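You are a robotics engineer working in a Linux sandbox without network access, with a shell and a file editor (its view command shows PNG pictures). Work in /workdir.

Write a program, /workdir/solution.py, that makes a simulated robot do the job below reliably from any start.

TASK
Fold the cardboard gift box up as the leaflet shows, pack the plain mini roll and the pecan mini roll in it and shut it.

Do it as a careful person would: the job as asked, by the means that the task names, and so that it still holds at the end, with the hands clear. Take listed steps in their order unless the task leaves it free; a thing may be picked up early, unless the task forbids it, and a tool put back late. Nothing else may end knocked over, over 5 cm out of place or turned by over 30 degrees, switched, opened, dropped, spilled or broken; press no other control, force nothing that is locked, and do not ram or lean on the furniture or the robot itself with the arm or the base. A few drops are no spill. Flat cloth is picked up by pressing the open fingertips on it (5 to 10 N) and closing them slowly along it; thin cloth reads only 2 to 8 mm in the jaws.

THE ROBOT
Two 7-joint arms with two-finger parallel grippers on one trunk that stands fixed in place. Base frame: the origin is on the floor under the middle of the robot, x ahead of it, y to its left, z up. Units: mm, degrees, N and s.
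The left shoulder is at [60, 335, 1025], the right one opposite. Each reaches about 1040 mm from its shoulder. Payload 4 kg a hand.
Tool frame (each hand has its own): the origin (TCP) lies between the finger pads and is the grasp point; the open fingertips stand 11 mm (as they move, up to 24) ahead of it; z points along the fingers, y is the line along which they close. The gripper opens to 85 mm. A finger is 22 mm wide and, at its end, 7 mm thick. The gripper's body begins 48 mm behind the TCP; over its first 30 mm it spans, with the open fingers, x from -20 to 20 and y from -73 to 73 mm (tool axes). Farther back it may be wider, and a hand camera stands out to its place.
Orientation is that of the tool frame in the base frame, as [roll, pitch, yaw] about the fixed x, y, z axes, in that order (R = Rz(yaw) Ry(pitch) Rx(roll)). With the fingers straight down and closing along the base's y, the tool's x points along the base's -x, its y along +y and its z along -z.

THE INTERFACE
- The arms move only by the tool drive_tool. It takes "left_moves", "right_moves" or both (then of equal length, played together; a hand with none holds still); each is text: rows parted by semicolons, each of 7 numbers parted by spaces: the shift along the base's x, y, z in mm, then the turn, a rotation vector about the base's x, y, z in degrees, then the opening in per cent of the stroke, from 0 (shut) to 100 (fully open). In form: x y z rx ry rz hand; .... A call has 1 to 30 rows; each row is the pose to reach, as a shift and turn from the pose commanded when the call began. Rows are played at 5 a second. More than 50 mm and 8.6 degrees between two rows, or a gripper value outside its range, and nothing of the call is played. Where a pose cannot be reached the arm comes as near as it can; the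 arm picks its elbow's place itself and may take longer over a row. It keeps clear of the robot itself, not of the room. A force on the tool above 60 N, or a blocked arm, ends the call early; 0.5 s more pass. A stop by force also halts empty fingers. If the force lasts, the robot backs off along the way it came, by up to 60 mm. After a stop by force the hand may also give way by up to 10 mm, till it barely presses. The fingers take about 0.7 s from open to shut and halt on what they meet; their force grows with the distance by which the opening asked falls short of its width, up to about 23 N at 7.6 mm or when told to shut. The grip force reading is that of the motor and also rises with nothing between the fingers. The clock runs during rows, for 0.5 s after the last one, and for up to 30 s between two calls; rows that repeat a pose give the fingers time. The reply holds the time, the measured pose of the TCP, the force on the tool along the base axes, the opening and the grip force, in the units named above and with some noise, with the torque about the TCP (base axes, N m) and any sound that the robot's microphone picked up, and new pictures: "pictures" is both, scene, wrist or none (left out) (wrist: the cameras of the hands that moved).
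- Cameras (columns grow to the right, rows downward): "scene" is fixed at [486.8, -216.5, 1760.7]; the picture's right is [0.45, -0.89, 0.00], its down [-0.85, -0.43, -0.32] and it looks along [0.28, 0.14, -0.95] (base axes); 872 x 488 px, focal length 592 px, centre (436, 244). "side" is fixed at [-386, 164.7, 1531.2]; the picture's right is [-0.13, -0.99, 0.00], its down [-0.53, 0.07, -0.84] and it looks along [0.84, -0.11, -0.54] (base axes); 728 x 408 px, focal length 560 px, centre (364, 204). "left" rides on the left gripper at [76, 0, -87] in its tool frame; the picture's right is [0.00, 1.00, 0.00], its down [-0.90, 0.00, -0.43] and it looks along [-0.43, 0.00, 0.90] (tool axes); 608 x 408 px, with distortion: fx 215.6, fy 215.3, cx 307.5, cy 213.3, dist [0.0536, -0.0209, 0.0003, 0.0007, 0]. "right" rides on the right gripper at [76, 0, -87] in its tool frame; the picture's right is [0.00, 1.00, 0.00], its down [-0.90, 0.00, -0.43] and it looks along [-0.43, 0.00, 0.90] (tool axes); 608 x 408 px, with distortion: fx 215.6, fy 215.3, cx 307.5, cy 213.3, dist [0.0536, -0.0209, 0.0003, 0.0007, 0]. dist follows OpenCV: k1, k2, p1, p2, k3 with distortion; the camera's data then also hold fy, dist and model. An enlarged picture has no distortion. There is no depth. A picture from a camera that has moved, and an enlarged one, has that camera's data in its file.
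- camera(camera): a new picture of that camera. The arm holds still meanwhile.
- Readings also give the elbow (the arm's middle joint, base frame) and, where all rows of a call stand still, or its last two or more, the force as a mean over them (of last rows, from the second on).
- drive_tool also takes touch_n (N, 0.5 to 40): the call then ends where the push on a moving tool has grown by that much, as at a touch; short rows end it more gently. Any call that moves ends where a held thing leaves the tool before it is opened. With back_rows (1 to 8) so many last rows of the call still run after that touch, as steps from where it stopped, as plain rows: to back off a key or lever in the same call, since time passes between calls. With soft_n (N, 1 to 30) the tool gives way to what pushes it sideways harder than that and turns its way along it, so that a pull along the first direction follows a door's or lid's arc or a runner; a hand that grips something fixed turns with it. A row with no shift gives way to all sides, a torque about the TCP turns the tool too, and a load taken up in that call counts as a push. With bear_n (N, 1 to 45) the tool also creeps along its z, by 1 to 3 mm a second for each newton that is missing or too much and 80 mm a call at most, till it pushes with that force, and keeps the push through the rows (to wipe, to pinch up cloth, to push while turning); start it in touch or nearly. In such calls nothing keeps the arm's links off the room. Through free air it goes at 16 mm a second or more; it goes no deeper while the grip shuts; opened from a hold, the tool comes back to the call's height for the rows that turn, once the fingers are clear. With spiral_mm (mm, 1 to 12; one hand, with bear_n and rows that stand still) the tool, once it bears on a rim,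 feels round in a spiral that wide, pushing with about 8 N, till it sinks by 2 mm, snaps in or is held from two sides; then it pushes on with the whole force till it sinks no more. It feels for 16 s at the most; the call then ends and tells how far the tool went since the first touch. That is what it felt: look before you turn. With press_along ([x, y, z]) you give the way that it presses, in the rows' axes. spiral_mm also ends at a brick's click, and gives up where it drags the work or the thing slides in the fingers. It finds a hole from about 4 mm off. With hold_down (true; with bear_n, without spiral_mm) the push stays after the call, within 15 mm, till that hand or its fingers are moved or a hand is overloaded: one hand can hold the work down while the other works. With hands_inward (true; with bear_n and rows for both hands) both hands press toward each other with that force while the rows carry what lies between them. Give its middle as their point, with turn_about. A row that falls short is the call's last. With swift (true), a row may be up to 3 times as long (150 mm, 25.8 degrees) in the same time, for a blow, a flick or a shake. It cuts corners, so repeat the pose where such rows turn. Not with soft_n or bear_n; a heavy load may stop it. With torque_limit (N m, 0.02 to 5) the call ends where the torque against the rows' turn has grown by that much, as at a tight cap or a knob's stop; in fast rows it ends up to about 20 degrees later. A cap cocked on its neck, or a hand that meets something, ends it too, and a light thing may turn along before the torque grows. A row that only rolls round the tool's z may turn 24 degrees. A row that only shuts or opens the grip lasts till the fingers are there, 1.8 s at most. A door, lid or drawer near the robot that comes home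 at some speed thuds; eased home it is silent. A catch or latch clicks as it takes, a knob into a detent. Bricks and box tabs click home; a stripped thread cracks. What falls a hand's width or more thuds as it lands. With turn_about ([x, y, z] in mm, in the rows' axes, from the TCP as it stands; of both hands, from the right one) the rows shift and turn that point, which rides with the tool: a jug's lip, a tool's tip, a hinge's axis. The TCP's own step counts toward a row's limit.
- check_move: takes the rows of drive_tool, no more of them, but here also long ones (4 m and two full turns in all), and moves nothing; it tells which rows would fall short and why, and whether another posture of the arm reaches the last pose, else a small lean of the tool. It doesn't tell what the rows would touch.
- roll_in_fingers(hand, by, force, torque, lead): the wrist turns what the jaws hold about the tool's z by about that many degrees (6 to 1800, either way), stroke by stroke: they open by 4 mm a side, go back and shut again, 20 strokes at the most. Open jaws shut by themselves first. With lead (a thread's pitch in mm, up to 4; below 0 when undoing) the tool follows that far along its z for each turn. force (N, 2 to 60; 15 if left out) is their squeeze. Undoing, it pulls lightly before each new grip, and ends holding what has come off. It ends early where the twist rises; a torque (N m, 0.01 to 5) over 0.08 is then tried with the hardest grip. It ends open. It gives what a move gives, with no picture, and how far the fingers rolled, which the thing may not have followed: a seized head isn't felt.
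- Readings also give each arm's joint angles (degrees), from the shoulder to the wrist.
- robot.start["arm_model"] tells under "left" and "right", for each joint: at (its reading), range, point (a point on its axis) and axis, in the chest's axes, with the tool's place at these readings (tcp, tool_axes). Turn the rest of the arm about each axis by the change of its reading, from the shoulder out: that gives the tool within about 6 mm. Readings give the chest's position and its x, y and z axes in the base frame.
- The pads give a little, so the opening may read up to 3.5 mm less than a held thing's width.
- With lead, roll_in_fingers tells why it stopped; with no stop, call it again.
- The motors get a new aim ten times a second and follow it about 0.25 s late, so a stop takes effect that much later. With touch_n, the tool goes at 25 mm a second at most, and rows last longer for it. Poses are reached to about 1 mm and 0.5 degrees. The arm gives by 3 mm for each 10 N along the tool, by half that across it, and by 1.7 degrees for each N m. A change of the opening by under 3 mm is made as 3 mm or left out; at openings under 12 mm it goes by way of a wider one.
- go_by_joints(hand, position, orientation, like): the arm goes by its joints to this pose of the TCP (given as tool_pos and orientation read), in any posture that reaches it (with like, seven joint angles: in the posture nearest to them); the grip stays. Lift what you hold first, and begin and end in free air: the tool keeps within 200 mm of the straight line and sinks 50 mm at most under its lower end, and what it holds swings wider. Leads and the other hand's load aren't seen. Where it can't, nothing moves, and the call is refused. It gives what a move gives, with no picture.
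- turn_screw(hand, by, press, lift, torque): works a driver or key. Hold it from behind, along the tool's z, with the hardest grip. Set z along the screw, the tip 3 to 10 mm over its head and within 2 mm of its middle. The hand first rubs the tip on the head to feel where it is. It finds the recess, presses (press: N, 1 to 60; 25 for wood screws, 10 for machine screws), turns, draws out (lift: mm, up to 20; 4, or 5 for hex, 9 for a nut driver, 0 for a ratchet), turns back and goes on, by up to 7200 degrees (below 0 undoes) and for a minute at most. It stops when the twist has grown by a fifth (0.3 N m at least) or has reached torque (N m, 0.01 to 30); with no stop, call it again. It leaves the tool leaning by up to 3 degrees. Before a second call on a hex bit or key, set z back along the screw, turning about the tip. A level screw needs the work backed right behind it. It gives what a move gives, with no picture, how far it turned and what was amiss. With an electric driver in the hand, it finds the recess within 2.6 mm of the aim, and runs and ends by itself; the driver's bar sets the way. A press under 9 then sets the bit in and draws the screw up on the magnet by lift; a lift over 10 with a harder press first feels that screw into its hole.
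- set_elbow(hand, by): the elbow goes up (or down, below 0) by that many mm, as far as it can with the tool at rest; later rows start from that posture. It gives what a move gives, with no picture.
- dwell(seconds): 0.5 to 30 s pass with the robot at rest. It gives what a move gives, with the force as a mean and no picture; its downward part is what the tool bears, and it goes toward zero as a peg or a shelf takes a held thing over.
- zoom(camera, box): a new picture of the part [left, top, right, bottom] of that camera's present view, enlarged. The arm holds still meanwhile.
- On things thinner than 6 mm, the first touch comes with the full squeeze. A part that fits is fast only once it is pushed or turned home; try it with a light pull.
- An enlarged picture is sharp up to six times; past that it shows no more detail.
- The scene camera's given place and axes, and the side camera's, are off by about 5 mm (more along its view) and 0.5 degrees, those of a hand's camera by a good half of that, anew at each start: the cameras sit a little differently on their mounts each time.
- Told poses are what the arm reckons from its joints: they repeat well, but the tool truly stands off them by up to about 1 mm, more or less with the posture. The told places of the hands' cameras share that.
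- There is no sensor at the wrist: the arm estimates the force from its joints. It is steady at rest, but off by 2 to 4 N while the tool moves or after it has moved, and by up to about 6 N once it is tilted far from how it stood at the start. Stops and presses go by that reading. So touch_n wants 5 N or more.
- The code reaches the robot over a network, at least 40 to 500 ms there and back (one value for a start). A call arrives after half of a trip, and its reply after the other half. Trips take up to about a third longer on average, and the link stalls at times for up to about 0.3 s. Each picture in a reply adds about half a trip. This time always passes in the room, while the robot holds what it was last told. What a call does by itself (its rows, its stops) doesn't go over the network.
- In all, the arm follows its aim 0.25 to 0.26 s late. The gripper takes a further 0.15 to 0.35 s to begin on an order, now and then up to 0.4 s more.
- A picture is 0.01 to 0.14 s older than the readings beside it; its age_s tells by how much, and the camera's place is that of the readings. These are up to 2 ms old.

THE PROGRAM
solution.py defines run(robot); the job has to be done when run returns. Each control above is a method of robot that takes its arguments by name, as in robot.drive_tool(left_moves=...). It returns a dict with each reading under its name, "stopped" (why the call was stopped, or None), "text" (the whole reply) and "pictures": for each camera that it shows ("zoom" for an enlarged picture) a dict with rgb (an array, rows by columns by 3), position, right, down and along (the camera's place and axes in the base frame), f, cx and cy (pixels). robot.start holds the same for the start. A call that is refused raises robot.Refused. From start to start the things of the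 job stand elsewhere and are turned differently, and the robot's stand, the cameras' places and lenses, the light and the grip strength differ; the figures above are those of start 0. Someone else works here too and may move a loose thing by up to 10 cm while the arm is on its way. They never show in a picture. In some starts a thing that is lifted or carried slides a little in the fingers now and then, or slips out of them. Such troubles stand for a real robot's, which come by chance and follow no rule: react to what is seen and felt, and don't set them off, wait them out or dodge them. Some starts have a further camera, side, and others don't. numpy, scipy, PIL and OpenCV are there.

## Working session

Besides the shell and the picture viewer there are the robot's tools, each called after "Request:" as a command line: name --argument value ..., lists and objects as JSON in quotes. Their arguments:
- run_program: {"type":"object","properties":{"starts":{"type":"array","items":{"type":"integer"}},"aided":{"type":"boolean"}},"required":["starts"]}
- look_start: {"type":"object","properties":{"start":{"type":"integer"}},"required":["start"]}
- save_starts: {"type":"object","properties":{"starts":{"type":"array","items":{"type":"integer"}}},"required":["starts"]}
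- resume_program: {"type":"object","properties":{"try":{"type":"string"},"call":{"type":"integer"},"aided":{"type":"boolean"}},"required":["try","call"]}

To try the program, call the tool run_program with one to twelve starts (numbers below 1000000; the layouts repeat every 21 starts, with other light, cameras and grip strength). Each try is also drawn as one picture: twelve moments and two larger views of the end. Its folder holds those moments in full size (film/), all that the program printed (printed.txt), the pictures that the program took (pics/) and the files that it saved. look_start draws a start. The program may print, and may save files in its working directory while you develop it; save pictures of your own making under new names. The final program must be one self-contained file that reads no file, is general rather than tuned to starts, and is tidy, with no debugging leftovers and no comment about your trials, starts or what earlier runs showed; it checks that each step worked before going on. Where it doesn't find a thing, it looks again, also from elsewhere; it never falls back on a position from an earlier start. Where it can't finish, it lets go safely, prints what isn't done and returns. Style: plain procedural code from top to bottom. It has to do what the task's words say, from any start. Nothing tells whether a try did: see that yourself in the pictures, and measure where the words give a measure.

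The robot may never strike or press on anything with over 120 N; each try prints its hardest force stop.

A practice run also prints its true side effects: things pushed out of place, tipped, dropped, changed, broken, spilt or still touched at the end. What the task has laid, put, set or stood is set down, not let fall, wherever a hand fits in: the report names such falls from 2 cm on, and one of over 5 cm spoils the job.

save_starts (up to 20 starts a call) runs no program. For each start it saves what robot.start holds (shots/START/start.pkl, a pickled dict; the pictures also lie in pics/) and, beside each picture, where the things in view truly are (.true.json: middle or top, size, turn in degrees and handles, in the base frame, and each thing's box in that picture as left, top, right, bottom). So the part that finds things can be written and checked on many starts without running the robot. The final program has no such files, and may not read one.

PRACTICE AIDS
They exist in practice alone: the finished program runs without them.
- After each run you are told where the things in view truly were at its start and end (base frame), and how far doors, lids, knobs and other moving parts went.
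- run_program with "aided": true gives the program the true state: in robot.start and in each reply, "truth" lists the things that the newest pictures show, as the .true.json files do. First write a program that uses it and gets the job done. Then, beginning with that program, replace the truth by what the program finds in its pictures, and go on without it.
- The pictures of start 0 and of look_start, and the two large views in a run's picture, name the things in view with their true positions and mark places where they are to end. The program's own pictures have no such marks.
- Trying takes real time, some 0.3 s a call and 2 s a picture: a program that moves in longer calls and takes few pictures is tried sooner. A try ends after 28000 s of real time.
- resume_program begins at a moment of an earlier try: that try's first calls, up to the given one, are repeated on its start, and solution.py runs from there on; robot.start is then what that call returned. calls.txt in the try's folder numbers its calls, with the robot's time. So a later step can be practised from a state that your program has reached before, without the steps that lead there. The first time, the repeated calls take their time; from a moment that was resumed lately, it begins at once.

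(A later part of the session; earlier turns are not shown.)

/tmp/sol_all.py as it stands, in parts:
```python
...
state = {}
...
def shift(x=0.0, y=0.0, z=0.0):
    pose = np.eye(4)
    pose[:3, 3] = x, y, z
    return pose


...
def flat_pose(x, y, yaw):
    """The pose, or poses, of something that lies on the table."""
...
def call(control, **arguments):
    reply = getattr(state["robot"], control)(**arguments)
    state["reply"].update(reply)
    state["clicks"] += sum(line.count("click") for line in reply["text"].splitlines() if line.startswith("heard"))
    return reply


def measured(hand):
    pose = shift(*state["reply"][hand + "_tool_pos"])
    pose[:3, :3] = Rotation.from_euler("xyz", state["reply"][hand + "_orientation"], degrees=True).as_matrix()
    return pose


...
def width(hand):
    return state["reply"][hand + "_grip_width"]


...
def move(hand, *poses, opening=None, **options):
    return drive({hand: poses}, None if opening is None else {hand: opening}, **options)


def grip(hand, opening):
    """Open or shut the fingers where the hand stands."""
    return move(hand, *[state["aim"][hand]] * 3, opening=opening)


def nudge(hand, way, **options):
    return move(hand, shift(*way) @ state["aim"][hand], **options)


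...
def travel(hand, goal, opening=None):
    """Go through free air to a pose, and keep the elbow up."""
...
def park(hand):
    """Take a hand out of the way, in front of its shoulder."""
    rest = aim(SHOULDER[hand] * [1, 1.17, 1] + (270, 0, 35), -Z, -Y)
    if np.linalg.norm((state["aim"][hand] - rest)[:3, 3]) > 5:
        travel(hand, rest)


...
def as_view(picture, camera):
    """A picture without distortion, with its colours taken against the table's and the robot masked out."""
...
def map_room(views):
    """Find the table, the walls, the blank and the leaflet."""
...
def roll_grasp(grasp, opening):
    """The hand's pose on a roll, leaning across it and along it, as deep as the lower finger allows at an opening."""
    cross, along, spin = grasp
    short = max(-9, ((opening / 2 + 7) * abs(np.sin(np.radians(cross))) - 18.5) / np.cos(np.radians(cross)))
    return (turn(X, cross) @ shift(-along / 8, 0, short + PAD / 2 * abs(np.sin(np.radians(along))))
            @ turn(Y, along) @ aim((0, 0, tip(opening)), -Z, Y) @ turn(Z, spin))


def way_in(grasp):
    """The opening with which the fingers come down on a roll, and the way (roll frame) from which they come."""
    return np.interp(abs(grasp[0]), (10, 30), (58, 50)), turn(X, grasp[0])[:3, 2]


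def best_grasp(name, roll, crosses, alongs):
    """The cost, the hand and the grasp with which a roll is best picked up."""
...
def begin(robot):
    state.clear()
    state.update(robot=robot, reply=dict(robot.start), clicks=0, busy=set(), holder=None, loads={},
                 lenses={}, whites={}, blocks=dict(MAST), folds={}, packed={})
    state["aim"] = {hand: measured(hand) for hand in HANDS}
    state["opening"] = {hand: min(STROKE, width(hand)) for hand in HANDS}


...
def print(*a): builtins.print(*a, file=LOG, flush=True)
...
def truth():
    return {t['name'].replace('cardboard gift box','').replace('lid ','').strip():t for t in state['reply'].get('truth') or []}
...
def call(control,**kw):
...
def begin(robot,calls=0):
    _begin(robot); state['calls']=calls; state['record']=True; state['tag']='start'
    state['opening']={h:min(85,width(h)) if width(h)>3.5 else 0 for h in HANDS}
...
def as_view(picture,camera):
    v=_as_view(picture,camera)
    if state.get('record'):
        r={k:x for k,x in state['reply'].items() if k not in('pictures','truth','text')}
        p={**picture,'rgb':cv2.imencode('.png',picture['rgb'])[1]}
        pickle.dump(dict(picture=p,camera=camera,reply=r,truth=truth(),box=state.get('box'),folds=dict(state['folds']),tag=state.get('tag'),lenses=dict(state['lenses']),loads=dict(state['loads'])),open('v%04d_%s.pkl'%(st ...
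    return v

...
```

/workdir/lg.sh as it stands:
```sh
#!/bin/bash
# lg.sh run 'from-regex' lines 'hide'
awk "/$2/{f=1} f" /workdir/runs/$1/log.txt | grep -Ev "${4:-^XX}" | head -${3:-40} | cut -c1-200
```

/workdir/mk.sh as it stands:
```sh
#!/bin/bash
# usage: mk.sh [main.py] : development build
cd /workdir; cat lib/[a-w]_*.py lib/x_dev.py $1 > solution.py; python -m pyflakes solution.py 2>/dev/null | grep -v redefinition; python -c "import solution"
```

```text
truly, at the start (base frame, mm): cardboard gift box middle [439.0, -252.0, 741.0], turned 38.0 degrees; plain mini roll middle [355.0, -571.0, 767.0], turned -65.0 degrees; cardboard gift box inside top [438.0, -250.0, 743.0], turned 38.0 degrees; pecan mini roll middle [423.0, -716.0, 767.0], turned -65.0 degrees; cardboard gift box right lid wing middle [413.0, -57.0, 741.0], turned to 0.0 degrees (shut 90.0, open 0.0); cardboard gift box left front ear middle [406.0, -387.0, 741.0], turned to -0.0 degrees (shut 90.0, open 0.0); cardboard gift box lid flap middle [290.0, -58.0, 741.0], turned to 0.0 degrees (shut 90.0, open 0.0); cardboard gift box lid middle [337.0, -119.0, 741.0], turned to -0.0 degrees (shut 90.0, open 0.0); cardboard gift box right back ear middle [473.0, -117.0, 741.0], turned to 0.0 degrees (shut 90.0, open 0.0); cardboard gift box left side middle [353.0, -318.0, 741.0], turned to 0.0 degrees (shut 90.0, open 0.0); cardboard gift box inner wall middle [525.0, -364.0, 741.0], turned to -0.0 degrees (shut 90.0, open 0.0); cardboard gift box back wall middle [386.0, -183.0, 741.0], turned to -0.0 degrees (shut 90.0, open 0.0); cardboard gift box wall top middle [509.0, -342.0, 741.0], turned to -0.0 degrees (shut 90.0, open 0.0); cardboard gift box front wall middle [492.0, -320.0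, 741.0], turned to -0.0 degrees (shut 90.0, open 0.0); narrow serving board middle [389.0, -644.0, 744.0], turned -155.0 degrees; cardboard gift box left lid wing middle [258.0, -176.0, 741.0], turned to 0.0 degrees (shut 90.0, open 0.0)
truly, at the end (base frame, mm): cardboard gift box middle [287.0, -438.0, 1023.0], turned 180.0 degrees; plain mini roll middle [355.0, -571.0, 767.0], turned -65.0 degrees; cardboard gift box inside top [287.0, -440.0, 1024.0], turned 180.0 degrees; pecan mini roll middle [423.0, -716.0, 767.0], turned -65.0 degrees; cardboard gift box left front ear middle [342.0, -383.0, 1058.0], turned to 89.4 degrees (shut 90.0, open 0.0); cardboard gift box inner wall middle [286.0, -396.0, 1061.0], turned to 100.2 degrees (shut 90.0, open 0.0); cardboard gift box front wall middle [286.0, -379.0, 1056.0], turned to 87.9 degrees (shut 90.0, open 0.0); cardboard gift box wall top middle [286.0, -385.0, 1082.0], turned to 53.5 degrees (shut 90.0, open 0.0); cardboard gift box left side middle [371.0, -441.0, 1050.0], turned to 88.1 degrees (shut 90.0, open 0.0); cardboard gift box right front ear middle [231.0, -383.0, 1055.0], turned to 89.4 degrees (shut 90.0, open 0.0); cardboard gift box left back ear middle [344.0, -501.0, 1042.0], turned to 86.3 degrees (shut 90.0, open 0.0); cardboard gift box right side middle [202.0, -441.0, 1045.0], turned to 88.1 degrees (shut 90.0, open 0.0); cardboard gift box back wall middle [288.0, -523.0, 1011.0], turned to -1.0 degrees (shut 90.0, open 0.0); cardboard gift box right back ear middle [230.0, -501.0, 1038.0], turned to 86.3 degrees (shut 90.0, open 0.0); cardboard gift box lid middle [288.0, -603.0, 998.0], turned to -0.0 degrees (shut 90.0, open 0.0); cardboard gift box left lid wing middle [386.0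, -606.0, 1001.0], turned to 0.1 degrees (shut 90.0, open 0.0)
truly, parts that move: cardboard gift box right lid wing turns from 90 (shut) to 0 (open) degrees: 0 at the start, 0 to 1.5 on the way, 1.4 at the end; cardboard gift box left front ear turns from 90 (shut) to 0 (open) degrees: -0 at the start, -36 to 150.2 on the way, 89.4 at the end; cardboard gift box lid flap turns from 90 (shut) to 0 (open) degrees: 0 at the start, 0 to 0 on the way, -0 at the end; cardboard gift box lid turns from 90 (shut) to 0 (open) degrees: -0 at the start, -0.3 to 0.9 on the way, -0 at the end; cardboard gift box right back ear turns from 90 (shut) to 0 (open) degrees: 0 at the start, -27.7 to 150.4 on the way, 86.3 at the end; cardboard gift box left side turns from 90 (shut) to 0 (open) degrees: 0 at the start, 0 to 148.7 on the way, 88.1 at the end; cardboard gift box inner wall turns from 90 (shut) to 0 (open) degrees: -0 at the start, -0 to 127.4 on the way, 100.2 at the end; cardboard gift box back wall turns from 90 (shut) to 0 (open) degrees: -0 at the start, -1.2 to 2.9 on the way, -1 at the end

start 28: the program ran to its end; ended at 967 s after 517 calls; force stops 0; side effects: none; picture: runs/088_start28/film.png
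truly, at the start (base frame, mm): cardboard gift box middle [532.0, -80.0, 741.0], turned 37.0 degrees; plain mini roll middle [951.0, -200.0, 767.0], turned -129.0 degrees; cardboard gift box inside top [531.0, -78.0, 743.0], turned 37.0 degrees; pecan mini roll middle [851.0, -325.0, 767.0], turned -129.0 degrees; cardboard gift box left lid wing middle [352.0, -3.0, 741.0], turned to 0.0 degrees (shut 90.0, open 0.0); cardboard gift box lid middle [431.0, 54.0, 741.0], turned to -0.0 degrees (shut 90.0, open 0.0); cardboard gift box lid flap middle [385.0, 114.0, 741.0], turned to 0.0 degrees (shut 90.0, open 0.0); cardboard gift box left back ear middle [394.0, -77.0, 741.0], turned to 0.0 degrees (shut 90.0, open 0.0); cardboard gift box back wall middle [480.0, -11.0, 741.0], turned to -0.0 degrees (shut 90.0, open 0.0); cardboard gift box right lid wing middle [507.0, 115.0, 741.0], turned to 0.0 degrees (shut 90.0, open 0.0); cardboard gift box left side middle [446.0, -145.0, 741.0], turned to 0.0 degrees (shut 90.0, open 0.0); cardboard gift box right back ear middle [567.0, 54.0, 741.0], turned to 0.0 degrees (shut 90.0, open 0.0); cardboard gift box left front ear middle [499.0, -215.0, 741.0], turned to -0.0 degrees (shut 90.0, open 0.0); cardboard gift box inner wall middle [618.0, -192.0, 741.0], turned to -0.0 degrees (shut 90.0, open 0.0); cardboard gift box right side middle [619.0, -14.0, 741.0], turned to 0.0 degrees (shut 90.0, open 0.0); cardboard gift box wall top middle [601.0, -170.0, 741.0], turned to -0.0 degrees (shut 90.0, open 0.0)
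truly, at the end (base frame, mm): cardboard gift box middle [425.0, 18.0, 741.0], turned 180.0 degrees; plain mini roll middle [951.0, -200.0, 767.0], turned -129.0 degrees; cardboard gift box inside top [425.0, 16.0, 743.0], turned 180.0 degrees; pecan mini roll middle [851.0, -325.0, 767.0], turned -129.0 degrees; cardboard gift box lid flap middle [425.0, -226.0, 742.0], turned to 0.3 degrees (shut 90.0, open 0.0); cardboard gift box right lid wing middle [328.0, -152.0, 742.0], turned to 0.1 degrees (shut 90.0, open 0.0); cardboard gift box wall top middle [426.0, 111.0, 783.0], turned to 36.4 degrees (shut 90.0, open 0.0); cardboard gift box lid middle [425.0, -150.0, 742.0], turned to -0.1 degrees (shut 90.0, open 0.0); cardboard gift box inner wall middle [425.0, 88.0, 796.0], turned to 70.0 degrees (shut 90.0, open 0.0); cardboard gift box right front ear middle [369.0, 78.0, 768.0], turned to 86.9 degrees (shut 90.0, open 0.0); cardboard gift box front wall middle [425.0, 95.0, 761.0], turned to 50.6 degrees (shut 90.0, open 0.0); cardboard gift box left lid wing middle [522.0, -153.0, 742.0], turned to 1.3 degrees (shut 90.0, open 0.0)
truly, parts that move: cardboard gift box left lid wing turns from 90 (shut) to 0 (open) degrees: 0 at the start, 0 to 1.4 on the way, 1.3 at the end; cardboard gift box lid turns from 90 (shut) to 0 (open) degrees: -0 at the start, -0.8 to 1.2 on the way, -0.1 at the end; cardboard gift box lid flap turns from 90 (shut) to 0 (open) degrees: 0 at the start, 0 to 0.3 on the way, 0.3 at the end; cardboard gift box left back ear turns from 90 (shut) to 0 (open) degrees: 0 at the start, -36.5 to 150.5 on the way, 86.3 at the end; cardboard gift box back wall turns from 90 (shut) to 0 (open) degrees: -0 at the start, -1 to 1.5 on the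 way, 0.1 at the end; cardboard gift box right lid wing turns from 90 (shut) to 0 (open) degrees: 0 at the start, 0 to 0.2 on the way, 0.1 at the end; cardboard gift box left side turns from 90 (shut) to 0 (open) degrees: 0 at the start, 0 to 148.8 on the way, 86.9 at the end; cardboard gift box right back ear turns from 90 (shut) to 0 (open) degrees: 0 at the start, -27.9 to 150.3 on the way, 86 at the end

start 40: the program ran to its end; ended at 1479 s after 724 calls; force stops 0; side effects: none; picture: runs/088_start40/film.png
truly, at the start (base frame, mm): cardboard gift box middle [697.0, 270.0, 741.0], turned 47.0 degrees; plain mini roll middle [659.0, -273.0, 767.0], turned 98.0 degrees; cardboard gift box inside top [695.0, 271.0, 743.0], turned 47.0 degrees; pecan mini roll middle [636.0, -115.0, 767.0], turned 98.0 degrees; cardboard gift box left lid wing middle [505.0, 313.0, 741.0], turned to 0.0 degrees (shut 90.0, open 0.0); cardboard gift box lid middle [573.0, 383.0, 741.0], turned to -0.0 degrees (shut 90.0, open 0.0); cardboard gift box lid flap middle [517.0, 435.0, 741.0], turned to -0.0 degrees (shut 90.0, open 0.0); cardboard gift box left back ear middle [560.0, 248.0, 741.0], turned to 0.0 degrees (shut 90.0, open 0.0); cardboard gift box back wall middle [633.0, 328.0, 741.0], turned to -0.0 degrees (shut 90.0, open 0.0); narrow serving board middle [647.0, -194.0, 744.0], turned 8.0 degrees; cardboard gift box right lid wing middle [637.0, 457.0, 741.0], turned to 0.0 degrees (shut 90.0, open 0.0); cardboard gift box left side middle [623.0, 190.0, 741.0], turned to 0.0 degrees (shut 90.0, open 0.0); cardboard gift box right back ear middle [707.0, 408.0, 741.0], turned to 0.0 degrees (shut 90.0, open 0.0); cardboard gift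 box right side middle [770.0, 350.0, 741.0], turned to -0.0 degrees (shut 90.0, open 0.0); cardboard gift box left front ear middle [688.0, 131.0, 741.0], turned to 0.0 degrees (shut 90.0, open 0.0); cardboard gift box front wall middle [760.0, 212.0, 741.0], turned to -0.0 degrees (shut 90.0, open 0.0)
truly, at the end (base frame, mm): cardboard gift box middle [668.0, 146.0, 741.0], turned 45.0 degrees; plain mini roll middle [659.0, -273.0, 767.0], turned 98.0 degrees; cardboard gift box inside top [667.0, 147.0, 743.0], turned 45.0 degrees; pecan mini roll middle [636.0, -115.0, 767.0], turned 98.0 degrees; cardboard gift box lid flap middle [538.0, 275.0, 865.0], turned to 58.4 degrees (shut 90.0, open 0.0); cardboard gift box left lid wing middle [519.0, 187.0, 824.0], turned to 101.1 degrees (shut 90.0, open 0.0); cardboard gift box lid middle [566.0, 247.0, 809.0], turned to 0.6 degrees (shut 90.0, open 0.0); cardboard gift box right lid wing middle [626.0, 294.0, 824.0], turned to 101.4 degrees (shut 90.0, open 0.0)
truly, parts that move: cardboard gift box left lid wing turns from 90 (shut) to 0 (open) degrees: 0 at the start, 0 to 172 on the way, 101.1 at the end; cardboard gift box lid turns from 90 (shut) to 0 (open) degrees: -0 at the start, -1 to 13.8 on the way, 0.6 at the end; cardboard gift box lid flap turns from 90 (shut) to 0 (open) degrees: -0 at the start, -2.2 to 102.5 on the way, 58.4 at the end; cardboard gift box left back ear turns from 90 (shut) to 0 (open) degrees: 0 at the start, -25.4 to 149.8 on the way, 86.9 at the end; cardboard gift box back wall turns from 90 (shut) to 0 (open) degrees: -0 at the start, -1.2 to 89.1 on the way, 39.2 at the end; cardboard gift box right lid wing turns from 90 (shut) to 0 (open) degrees: 0 at the start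, 0 to 172 on the way, 101.4 at the end; cardboard gift box left side turns from 90 (shut) to 0 (open) degrees: 0 at the start, 0 to 145.4 on the way, 89.7 at the end; cardboard gift box right back ear turns from 90 (shut) to 0 (open) degrees: 0 at the start, -27.9 to 149.7 on the way, 87 at the end
```

```bash
cd /workdir; for s in 17 59 30 51 32; do echo "-- $s"; grep -v 'SEEN' runs/088_start$s/log.txt | sed 's/stopped in row \([0-9]*\).*/r\1/; s/np.int64//g; s/\.0\b//g; s/, /,/g' | awk '/STOP/{printf "S%s ",$2;next}{print}' | cut -c1-260; done; cat /tmp/all.txt | cut -c1-170
```

```text
-- 17
plain left 0 ((0),-45,180)
Sr6 Sr6 Sr6   carry 7:36.7/2.5 2.7 2.3 [0,0,-5] t25 | 0:38.1/1.9 1.8 1.8 [0,0,0] t0 | 7:38.1/1.8 1.7 1.6 [0,0,-5] t23 | 0:36.7/2.4 2 2.2 [0,-1,-1] t0 | 7:38.1/1.6 2 1.8 [-0,0,-7] t29 | 0:38.3/1.2 1.1 1.3 [0,0,0] t0
   39 38.1/1.1 39.2/1.3 38.1/1.5 38.3/1.8 38.3/1.4
   38.2 37.3/1.8 37.5/2.1 37.5/1.9 37.5/1.9 37.5/1.6
Sr1 Sr1    37.4 38.1/1.5! 37.5/0.3! 37.5/0.7 35.9/1.9 37.3/1.2
   36.6 36.7/1.4 35.9/1.3 35.6/1.4 35.6/1.8 36.7/1
   35.8 35.1/2.2 35.6/1.9 35.6/1 35.9/0.5 34.8/1.4
pecan right 0 ((25),-30,0)
Sr3 Sr3 Sr3   carry 7:38.3/1.2 0.7 0 [-12,-3,-42] t0 | 0:38.3/1.2 0.9 1.1 [-0,1,-5] t5 | 7:38.9/0.4 0.2 0.1 [1,-1,-42] t1 | 0:38.9/0.4 0.1 0.1 [0,0,-42] t1 | 7:38.9/0.7 0.1 0 [1,-1,-42] t1 | 0:38.9/0.7 0.1 0.1 [0,0,-42] t1
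   39 38.9/1 39.2/0.6 39.2/0.2 39.2/0.5 38.9/0.1
   38.2 38.1/0.9 38.3/0.7 38.9/0.6 38.9/0.9 38.9/0.2
   37.4 35.9/1.2 35.9/1.2 35.9/1 38.1/0.8 35.9/1.9
Sr1    36.6 35.9/1.8 37.3/0.5! 37.3/0.2 37.3/0.5 36.5/0.5
   35.8 35.6/0.9 35.9/0.8 35.9/0.4 36.5/0.6 36.5/0.3
-- 59
plain left 0 ((0),-45,180)
Sr1   lost [831. -62. 767.] 0
  carry 7:38.8/1.1 0.9 0.1 [-15,-6,-42] t0
pecan right 0 ((25),-30,0)
Sr10   lost [ 905. -203.  767.] 0
  carry 7:38.8/1 1.4 0 [-16,-12,-42] t0
-- 30
plain right 0 ((0),15,0)
Sr4 Sr3 Sr2 Sr3 Sr6 Sr3   carry 7:38.9/1.2 0.5 0.1 [4,-0,-42] t0 | 0:38.9/1.4 1.5 0 [8,3,-42] t0 | 7:38.9/1 1.5 0.1 [4,1,-42] t0 | 0:38.9/1.2 0.5 0 [2,1,-42] t0 | 7:38.9/1 1 1.1 [2,1,-9] t15 | 0:38.9/1.4 1.1 0.1 [8,-1,-42] t0
   39 38.4/1.5 39.6/1 37.9/1.6 39.1/0.7 39.6/1.4
   38.2 39.6/0 38.4/0.3 38.4/0.1 38.4/0 38.4/0.1
   37.4 37.9/0.2 37.9/1 37.9/0.8 37.2/0.7 37.6/0.4
   36.6 37.2/0.9 35.2/1.8 35.5/1.2 36.8/1 36.8/0.5
   35.8 36.4/1 35.2/1.1 36/0.2 36/0.5 36.4/0.9
pecan right 0 ((0),0,0)
Sr2 Sr2 Sr3   carry 7:38.9/1 0.9 0.5 [6,-1,-42] t5 | 0:36.8/2.4 2.6 2.6 [0,1,-2] t1 | 7:37.2/1.9 1.4 1.8 [0,1,-2] t1 | 0:38.9/0.8 1.3 0 [4,0,-43] t5 | 7:38.4/1.1 1.4 1.1 [1,2,-9] t11 | 0:38.9/1 0.5 0.1 [1,-1,-42] t5
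   39 37.9/1.3 39.1/0.7 39.1/1.3 39.6/1.2 38.4/1.8
   38.2 38.9/1.7 36/3.3 37.9/1.4 38.4/0.9 38.9/1.4
   37.4 37.9/1.3 37.6/2.4 37.9/0.2 37.2/0.2 37.2/0.8
   36.6 36.4/0.8 36.8/1 36.8/0.6 37.2/0.7 35.5/1.6
   35.8 35.5/1.6 35.2/1.8 34.8/1.4 36/1.4 36/1
-- 51
plain right 0 ((0),15,0)
Sr5   lost [ 614. -687.  767.] 0
  carry 7:38.7/0.9 0.9 0.1 [93,-1,-42] t0
pecan right 0 ((0),0,0)
Sr1 Sr6 Sr2 Sr3   lost [ 429. -559.  759.] 0
  carry 7:38.7/1.3 1.3 1 [-0,0,-10] t11 | 0:38.1/1.7 1.7 1.4 [-0,0,-5] t2 | 7:38.5/1.3 1 1 [-1,1,-8] t10 | 0:38.7/0.8 0.8 0 [95,-7,-50] t0
-- 32
plain right 0 ((0),0,0)
Sr5 Sr3   carry 7:38.9/1.2 1.1 0.7 [0,0,-7] t10 | 0:38.1/0.3 0 0.1 [0,-1,-42] t0 | 7:38.5/0.4 0.4 0.1 [0,-0,-42] t0 | 0:38.5/0.3 0.2 0 [0,-1,-42] t0 | 7:38.5/0.6 0.4 0.1 [0,-1,-42] t0 | 0:38.5/0.2 0 0 [1,0,-42] t0
   39 39.2/0.1 39.2/0.1 39.2/0 39.2/0.1 39.2/0
   38.2 38.5/0.3 38.5/0.3 38.5/0.2 38.5/0.1 38.9/0.3
Sr1    37.4 38.1/0.6 38.1/1.2! 35.9/1.3 36.3/1.4 37.4/0.7
Sr1    36.6 36.6/0.7 36.6/1.3 37.4/0.6 37.4/0.9! 37.4/1.5
Sr1    35.8 35.9/1.7! 36.3/1.2 34.8/3.1 35.9/1 36.3/1.1
pecan right 0 ((0),0,180)
Sr6 Sr10   carry 7:38.9/0.9 0.9 0.8 [-0,1,-7] t11 | 0:37.4/2.3 2.2 2.2 [-1,-0,-1] t0 | 7:37.4/1.7 1.7 1.7 [0,0,-2] t1 | 0:38.9/1.1 1.3 0.8 [0,-0,-9] t10 | 7:35.9/2.7 2.7 2.3 [0,0,0] t0 | 0:38.5/1.3 0.9 1 [0,0,-7] t8
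   39 39.2/1.3 39.2/0 39.6/1.4 39.6/0.6 38.1/1.9
   38.2 36.6/2 35.9/3 38.5/1 38.9/0.6 36.6/1.8
Sr1    37.4 38.1/1.1! 36.3/2.7 38.1/1.9 38.1/0 38.1/0.4
Sr1    36.6 34/2.7 37.4/0.9! 35.5/2.1 36.6/0.3 36.6/1.2
Sr1    35.8 35.9/0.8 36.3/0.3 36.3/0.8 35.9/1.5! 36.3/1.3
0 slides 2 worst 5.3 calls 548 sim 1102 cpu 87.3 
1 slides 4 worst 3.6 calls 512 sim 1039 cpu 94.4 
2 slides 6 worst 2.9 calls 563 sim 1137 cpu 116.9 
3 slides 7 worst 3.8 calls 557 sim 1122 cpu 123.7 
4 slides 4 worst 2.8 calls 543 sim 1099 cpu 145.7 
5 slides 8 worst 3.6 calls 557 sim 1120 cpu 163.8 
6 slides 4 worst 3.7 calls 573 sim 1141 cpu 105.9 
7 slides 6 worst 2.8 calls 589 sim 1208 cpu 122.9 
8 slides 7 worst 3.7 calls 546 sim 1101 cpu 120.9 
9 slides 0 worst  calls 60 sim 143 cpu 46.4 Giving up: the flat blank is not to be found. Not done: raise the left side; raise the right side; t 
10 slides 6 worst 3.1 calls 570 sim 1146 cpu 109.7 
11 slides 9 worst 3.6 calls 587 sim 1200 cpu 122.9 
12 slides 5 worst 3.2 calls 584 sim 1170 cpu 108.8 
13 slides 5 worst 4.6 calls 566 sim 1144 cpu 104.5 
14 slides 6 worst 2.9 calls 548 sim 1111 cpu 103.4 
15 slides 7 worst 3.1 calls 557 sim 1118 cpu 105.6 
16 slides 4 worst 3.1 calls 518 sim 1078 cpu 106.4 Could not pack the pecan roll: the pecan roll is out of reach. Giving up: the hands cannot pack the pecan roll. Not don
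17 slides 6 worst 3.0 calls 586 sim 1172 cpu 109.3 
18 slides 5 worst 2.8 calls 546 sim 1104 cpu 104.2 
19 slides 11 worst 5.1 calls 561 sim 1147 cpu 149.7 Could not pack the plain roll: there is no place where the hands can do this. Giving up: the hands cannot pack the pla
20 slides 7 worst 3.9 calls 546 sim 1096 cpu 115.1 
```

```bash
cd /workdir; cat > src/e43.py <<'EOF'


def troll(n,h='scene'):
    call('camera',camera=h); t=truth().get(n+' mini roll')
    return shift(z=t['centre'][2]-740)@flat_pose(*t['centre'][:2],t['yaw'])
def strobe(h,a,b,n,axis):
    g=state['aim'][h]; move(h,g,opening=a); call('dwell',seconds=.5); w0=width(h)
    r=call('drive_tool',pictures='none',**{h+'_moves':';'.join('%.2f %.2f 0 0 0 0 %.2f'%(*(axis[:2]*2.2*(k%2)),b/.85) for k in range(1,n+1))}); state['opening'][h]=b
    out='%.1f/%.1f%s'%(width(h),r[h+'_grip_force'],'!'*bool(r['stopped']))
    r=call('drive_tool',pictures='none',**{h+'_moves':'%.2f %.2f 0 0 0 0 %.2f'%(*(g-measured(h))[:2,3],b/.85)}); state['aim'][h]=measured(h)
    return '%d:%s>%.1f/%.1f%s'%(n,out,width(h),r[h+'_grip_force'],'!'*bool(r['stopped']))
def run(robot):
    begin(robot); map_room([as_view(p,c) for c,p in robot.start['pictures'].items()]); state['record']=False
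    park('left'); park('right'); R=troll('pecan')
    cost,h,g=best_grasp('pecan',R,[0],range(-45,46,15)); wide,way=way_in(g)
    travel(h,shift(z=70)@R@roll_grasp(g,wide),wide)
    for a in (46,40.4): print('air',a,*[strobe(h,a,37,1+k%3,R[:3,0]) for k in range(15)])
    grip(h,wide); move(h,R@roll_grasp(g,38),step=12)
    for a in (40.4,46): print('cake',a,*[strobe(h,a,37,1+k%3,R[:3,0]) for k in range(15)])
    print(call('check_move',**{h+'_moves':'0 0 1 0 0 0 50'}).keys())
    t=call('dwell',seconds=.5)['time']; print(call('set_elbow',hand=h,by=1)['time']-t)
    grip(h,50); nudge(h,60*Z)
EOF
./mk.sh src/e43.py; for s in 24 25 35 28; do echo "-- $s"; ./lg.sh 088_start$s 'lock the front' 26 '^(PLAN|  glance|stroke)' | cut -c1-170 | head -$([ $s = 35 ] && echo 16 || echo 11); done
```

```text
-- 24
== lock the front wall
SEEN #296 [576. 125. 134.] [-0.4 -0.9 -0.1] 
== lock the front wall
Could not lock the front wall: test.
    heard: thud, thud
  agreement 0.00 left
  agreement 0.00 left
  agreement 0.00 right
  agreement 0.00 left
Giving up: the carton is not to be recognised. Not done: raise the back wall; fold in the left wing; fold in the right wing; fold in the flap; pack the plain roll; pack t
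-- 25
== lock the front wall
SEEN #308 [ 524.    1. -135.] [-0.  -0.1 -0. ] 
== lock the front wall
Could not lock the front wall: test.
  agreement 0.00 left
  agreement 0.00 right
  agreement 0.00 right
  agreement 0.00 right
Giving up: the carton is not to be recognised. Not done: raise the back wall; fold in the left wing; fold in the right wing; fold in the flap; pack the plain roll; pack t
-- 35
== lock the front wall
SEEN #304 [450.  -1.   0.] [ 1.   1.3 -0.1] 
== lock the front wall
press #340 | l[ 64. -51.  50.] e[ 0.5 -0.1 -1.1] F[ 1.2 -2.5 -0.2] w0.0 | r[-40. -56.  45.] e[-0.2  1.2 -0.3] F[-0.5 -1.3 -0.1] w14.4 | box[12. -7.  2.] y-11 t0 WT=65 IW=
shut #343 | l[ 65. -48.  50.] e[ 1.4  2.5 -1.2] F[ 1.5  2.2 -0.9] w0.0 | r[-38. -59.  32.] e[ 2.1 -1.8 12.3] F[-2.4 -8.9 25.1] w11.6 | box[ 9. -6.  2.] y-7 t0 IW=115
loose #345 | l[ 64. -51.  51.] e[ 0.7 -0.2 -0.9] F[ 1.8 -1.1 -0.5] w0.0 | r[-38. -61.  32.] e[-0.6 -1.7  0.4] F[-1.2 -0.7 -1.1] w14.0 | box[ 8. -9.  2.] y-7 t0 IW=118 WT=
press #357 | l[ 62. -51.  49.] e[-0.5 -0.  -0.4] F[ 1.1 -1.3 -0.7] w0.0 | r[-40. -56.  45.] e[ 0.1  1.  -0.4] F[-1.  -1.6 -2.4] w14.0 | box[11. -7.  6.] y-10 t3 IW=114 WT
shut #360 | l[ 63. -47.  47.] e[ 0.5  3.6 -1.7] F[ 0.6  3.6 -2.9] w0.0 | r[-38. -59.  32.] e[ 2.2 -1.9 12.2] F[-4.  -9.1 24. ] w11.2 | box[ 9. -6.  2.] y-6 t1 IW=118 WT=6
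loose #362 | l[ 63. -51.  49.] e[0.2 0.1 0.1] F[ 0.6 -0.6 -1. ] w0.0 | r[-37. -60.  32.] e[ 0.3 -0.8  0.3] F[-0.1 -1.6 -1.5] w13.6 | box[11. -9.  2.] y-8 t0 WT=60
press #374 | l[ 62. -51.  49.] e[-0.2  0.1 -0.3] F[ 0.2 -0.4 -1.7] w0.0 | r[-40. -57.  45.] e[-0.3  0.5 -0.4] F[-0.7 -0.7 -1.3] w14.0 | box[13. -8.  5.] y-11 t2 IW=114 WT
shut #377 | l[ 63. -48.  48.] e[ 0.4  3.6 -0.9] F[-0.2  4.1 -3.8] w0.0 | r[-38. -60.  33.] e[ 1.8 -2.5 14.1] F[ -4.3 -11.   29.8] w11.2 | box[10. -7.  2.] y-6 t0 IW=117 W
loose #379 | l[ 62. -52.  49.] e[-0.5 -0.3  0. ] F[ 0.1 -0.1 -2.9] w0.0 | r[-39. -64.  34.] e[-0.5 -4.2  0.2] F[ 0.3 -0.6 -1. ] w12.4 | box[  9. -12.   2.] y-6 t0 IW=119 
press #391 | l[ 64. -54.  50.] e[0.1 0.3 0.7] F[ 0.2  1.6 -0.3] w0.0 | r[-40. -56.  45.] e[-0.1  0.6 -0.3] F[ 0.5 -0.8 -1.7] w14.0 | box[13. -8.  6.] y-12 t3 IW=117 WT=63
shut #394 | l[ 65. -50.  48.] e[ 0.7  3.5 -1. ] F[ 0.4  5.3 -2.7] w0.0 | r[-38. -59.  32.] e[ 1.6 -2.3 12.5] F[-2.9 -9.6 25.9] w12.0 | box[11. -8.  2.] y-8 t1
loose #396 | l[ 64. -54.  50.] e[-0.2 -0.1  0.3] F[-0.4 -0.2 -1.5] w0.0 | r[-38. -61.  32.] e[-0.  -1.4  0.3] F[ 1.  -0.5 -1.7] w12.0 | box[ 13. -11.   2.] y-10 t0
  agreement 0.00 left
-- 28
== lock the front wall
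SEEN #314 [ 451.    3. -180.] [-1.1 -1.1  0. ] 
== lock the front wall
press #349 | r[-63. -52.  52.] e[-0.8  0.   0.4] F[ 1.2  0.7 -0.4] w0.0 | l[ 41. -57.  45.] e[ 0.5 -0.1 -0.3] F[ 1.3 -0.2  0.6] w14.4 | box[-11.  -7.   2.] y10 t0 WT=64 I
shut #352 | r[-64. -48.  52.] e[-1.8  3.7  0.1] F[-0.5  5.2  0.4] w0.0 | l[ 38. -61.  35.] e[-1.8 -3.6 15.6] F[  5.6 -10.7  36.1] w10.8 | box[-7. -6.  2.] y6 t0 IW=116
loose #354 | r[-63. -52.  52.] e[-0.6  0.   0.4] F[-1.8 -1.5  0.2] w0.0 | l[ 38. -65.  35.] e[ 0.  -4.1  0.1] F[0.7 1.1 1.3] w14.0 | box[ -6. -12.   2.] y5 t0 IW=114 WT=5
press #366 | r[-64. -52.  49.] e[-0.2 -0.6  0.2] F[ 1.2 -0.5  2.9] w0.0 | l[ 40. -57.  45.] e[ 0.4 -0.3 -0.4] F[ 1.8 -0.6  0.3] w14.4 | box[-10.  -7.   4.] y10 t1 WT=63
shut #369 | r[-64. -48.  48.] e[-0.8  3.1 -0.7] F[-1.6  5.4 -1.2] w0.0 | l[ 38. -61.  34.] e[-1.7 -3.7 14.9] F[  6.7 -10.5  34.8] w10.8 | box[-7. -6.  2.] y6 t0 IW=117
loose #371 | r[-64. -52.  49.] e[-0.  -0.5  0. ] F[-0.5  0.5 -0.3] w0.0 | l[ 39. -65.  34.] e[ 0.9 -4.1  0.3] F[ 0.3  0.1 -0.1] w14.0 | box[ -5. -12.   2.] y5 t0 IW=115 W
press #383 | r[-64. -51.  49.] e[-0.6  0.   0.1] F[-1.7  0.3  0.7] w0.0 | l[ 40. -58.  44.] e[ 0.4 -0.7 -0.8] F[ 1.4 -0.4 -0.3] w14.4 | box[-10.  -7.   2.] y9 t0 WT=64 IW
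shut #386 | r[-65. -48.  49.] e[-1.6  3.5  0. ] F[-0.2  5.1 -1.5] w0.0 | l[ 38. -60.  34.] e[-1.9 -3.4 15.1] F[  4.8 -11.1  35.5] w10.8 | box[-7. -6.  2.] y6 t0 IW=115
```

Request:
run_program --starts '[30,32]' --aided true

```text
start 30: the program ran to its end; ended at 323 s after 256 calls; force stops 0; side effects: gx pecan broken; picture: runs/089_start30/film.png
truly, at the start (base frame, mm): cardboard gift box middle [453.0, -201.0, 741.0], turned -28.0 degrees; plain mini roll middle [692.0, -737.0, 767.0], turned 148.0 degrees; cardboard gift box inside top [453.0, -199.0, 743.0], turned -28.0 degrees; pecan mini roll middle [557.0, -652.0, 767.0], turned 148.0 degrees; cardboard gift box back wall middle [493.0, -124.0, 741.0], turned to -0.0 degrees (shut 90.0, open 0.0); cardboard gift box lid middle [531.0, -53.0, 741.0], turned to -0.0 degrees (shut 90.0, open 0.0); cardboard gift box right lid wing middle [618.0, -95.0, 741.0], turned to 0.0 degrees (shut 90.0, open 0.0); cardboard gift box right back ear middle [588.0, -175.0, 741.0], turned to 0.0 degrees (shut 90.0, open 0.0); cardboard gift box lid flap middle [566.0, 15.0, 741.0], turned to 0.0 degrees (shut 90.0, open 0.0); cardboard gift box left lid wing middle [446.0, -5.0, 741.0], turned to 0.0 degrees (shut 90.0, open 0.0); cardboard gift box left back ear middle [397.0, -74.0, 741.0], turned to 0.0 degrees (shut 90.0, open 0.0); cardboard gift box right side middle [549.0, -251.0, 741.0], turned to 0.0 degrees (shut 90.0, open 0.0); cardboard gift box left side middle [356.0, -150.0, 741.0], turned to 0.0 degrees (shut 90.0, open 0.0); cardboard gift box front wall middle [412.0, -277.0, 741.0], turned to -0.0 degrees (shut 90.0, open 0.0); cardboard gift box right front ear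 middle [508.0, -328.0, 741.0], turned to -0.0 degrees (shut 90.0, open 0.0); cardboard gift box wall top middle [399.0, -302.0, 741.0], turned to -0.0 degrees (shut 90.0, open 0.0)
truly, at the end (base frame, mm): cardboard gift box middle [453.0, -201.0, 741.0], turned -28.0 degrees; plain mini roll middle [693.0, -737.0, 767.0], turned 148.0 degrees; cardboard gift box inside top [453.0, -199.0, 743.0], turned -28.0 degrees; pecan mini roll middle [588.0, -670.0, 767.0], turned 148.0 degrees; narrow serving board middle [625.0, -695.0, 744.0], turned 58.0 degrees; cardboard gift box right front ear middle [508.0, -328.0, 741.0], turned to -0.0 degrees (shut 90.0, open 0.0); cardboard gift box inner wall middle [387.0, -326.0, 741.0], turned to -0.0 degrees (shut 90.0, open 0.0); cardboard gift box wall top middle [399.0, -302.0, 741.0], turned to -0.0 degrees (shut 90.0, open 0.0); leaflet middle [807.0, -329.0, 873.0], turned -87.0 degrees; cardboard gift box right side middle [549.0, -251.0, 741.0], turned to 0.0 degrees (shut 90.0, open 0.0); cardboard gift box front wall middle [412.0, -277.0, 741.0], turned to -0.0 degrees (shut 90.0, open 0.0)
truly, parts that move: cardboard gift box back wall turns from 90 (shut) to 0 (open) degrees: -0 at the start, -0 to -0 on the way, -0 at the end; cardboard gift box lid turns from 90 (shut) to 0 (open) degrees: -0 at the start, -0 to -0 on the way, -0 at the end; cardboard gift box right lid wing turns from 90 (shut) to 0 (open) degrees: 0 at the start, 0 to 0 on the way, 0 at the end; cardboard gift box right back ear turns from 90 (shut) to 0 (open) degrees: 0 at the start, 0 to 0 on the way, 0 at the end; cardboard gift box lid flap turns from 90 (shut) to 0 (open) degrees: 0 at the start, 0 to 0 on the way, 0 at the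 end; cardboard gift box left lid wing turns from 90 (shut) to 0 (open) degrees: 0 at the start, 0 to 0 on the way, 0 at the end; cardboard gift box left back ear turns from 90 (shut) to 0 (open) degrees: 0 at the start, 0 to 0 on the way, 0 at the end; cardboard gift box right side turns from 90 (shut) to 0 (open) degrees: 0 at the start, 0 to 0 on the way, 0 at the end

start 32: the program ran to its end; ended at 291 s after 255 calls; force stops 0; side effects: gx pecan broken; picture: runs/089_start32/film.png
truly, at the start (base frame, mm): cardboard gift box middle [401.0, -216.0, 741.0], turned 151.0 degrees; plain mini roll middle [403.0, -618.0, 767.0], turned -6.0 degrees; cardboard gift box inside top [401.0, -218.0, 743.0], turned 151.0 degrees; pecan mini roll middle [562.0, -635.0, 767.0], turned -6.0 degrees; narrow serving board middle [482.0, -626.0, 744.0], turned -96.0 degrees; cardboard gift box right front ear middle [348.0, -88.0, 741.0], turned to -0.0 degrees (shut 90.0, open 0.0); cardboard gift box inner wall middle [469.0, -92.0, 741.0], turned to -0.0 degrees (shut 90.0, open 0.0); cardboard gift box wall top middle [456.0, -116.0, 741.0], turned to -0.0 degrees (shut 90.0, open 0.0); cardboard gift box front wall middle [443.0, -141.0, 741.0], turned to -0.0 degrees (shut 90.0, open 0.0); cardboard gift box left lid wing middle [406.0, -412.0, 741.0], turned to 0.0 degrees (shut 90.0, open 0.0); cardboard gift box right side middle [306.0, -164.0, 741.0], turned to 0.0 degrees (shut 90.0, open 0.0); cardboard gift box left back ear middle [456.0, -344.0, 741.0], turned to 0.0 degrees (shut 90.0, open 0.0); cardboard gift box lid flap middle [285.0, -430.0, 741.0], turned to 0.0 degrees (shut 90.0, open 0.0); cardboard gift box left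 front ear middle [539.0, -191.0, 741.0], turned to -0.0 degrees (shut 90.0, open 0.0); cardboard gift box lid middle [321.0, -363.0, 741.0], turned to -0.0 degrees (shut 90.0, open 0.0); cardboard gift box right back ear middle [265.0, -240.0, 741.0], turned to 0.0 degrees (shut 90.0, open 0.0)
truly, at the end (base frame, mm): cardboard gift box middle [401.0, -216.0, 741.0], turned 151.0 degrees; plain mini roll middle [403.0, -618.0, 767.0], turned -6.0 degrees; cardboard gift box inside top [401.0, -218.0, 743.0], turned 151.0 degrees; pecan mini roll middle [539.0, -633.0, 767.0], turned -6.0 degrees; narrow serving board middle [482.0, -627.0, 744.0], turned -96.0 degrees; cardboard gift box left lid wing middle [406.0, -412.0, 741.0], turned to 0.0 degrees (shut 90.0, open 0.0); cardboard gift box left back ear middle [456.0, -344.0, 741.0], turned to 0.0 degrees (shut 90.0, open 0.0); cardboard gift box lid flap middle [285.0, -430.0, 741.0], turned to 0.0 degrees (shut 90.0, open 0.0); cardboard gift box lid middle [321.0, -363.0, 741.0], turned to -0.0 degrees (shut 90.0, open 0.0); cardboard gift box left side middle [497.0, -268.0, 741.0], turned to 0.0 degrees (shut 90.0, open 0.0); leaflet middle [702.0, -252.0, 873.0], turned -75.0 degrees; cardboard gift box back wall middle [360.0, -292.0, 741.0], turned to -0.0 degrees (shut 90.0, open 0.0)
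truly, parts that move: cardboard gift box right front ear turns from 90 (shut) to 0 (open) degrees: -0 at the start, -0 to -0 on the way, -0 at the end; cardboard gift box inner wall turns from 90 (shut) to 0 (open) degrees: -0 at the start, -0 to -0 on the way, -0 at the end; cardboard gift box wall top turns from 90 (shut) to 0 (open) degrees: -0 at the start, -0 to -0 on the way, -0 at the end; cardboard gift box front wall turns from 90 (shut) to 0 (open) degrees: -0 at the start, -0 to -0 on the way, -0 at the end; cardboard gift box left lid wing turns from 90 (shut) to 0 (open) degrees: 0 at the start, 0 to 0 on the way, 0 at the end; cardboard gift box right side turns from 90 (shut) to 0 (open) degrees: 0 at the start, 0 to 0 on the way, 0 at the end; cardboard gift box left back ear turns from 90 (shut) to 0 (open) degrees: 0 at the start, 0 to 0 on the way, 0 at the end; cardboard gift box lid flap turns from 90 (shut) to 0 (open) degrees: 0 at the start, 0 to 0 on the way, 0 at the end
```

```bash
cd /workdir && ls && wc -l lib/*.py && cat mk.sh && cat lg.sh
```

```text
all.sh
dbg.py
ed.py
fake.py
last.sh
lg.sh
lib
log.txt
mk.sh
my
old
pics
rec.py
runs
shots
solution.py
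src
start0
sum.sh
t_cal.py
t_insp.py
t_model.py
t_roll.py
t_roll2.py
t_rollcol.py
t_rollpics.py
t_room.py
  354 lib/a_base.py
   71 lib/b_box.py
  219 lib/c_room.py
  391 lib/d_sight.py
  270 lib/e_plan.py
  270 lib/f_ops.py
  132 lib/g_rolls.py
   66 lib/h_main.py
   92 lib/x_dev.py
 1865 total
#!/bin/bash
# usage: mk.sh [main.py] : development build
cd /workdir; cat lib/[a-w]_*.py lib/x_dev.py $1 > solution.py; python -m pyflakes solution.py 2>/dev/null | grep -v redefinition; python -c "import solution"
#!/bin/bash
# lg.sh run 'from-regex' lines 'hide'
awk "/$2/{f=1} f" /workdir/runs/$1/log.txt | grep -Ev "${4:-^XX}" | head -${3:-40} | cut -c1-200
```

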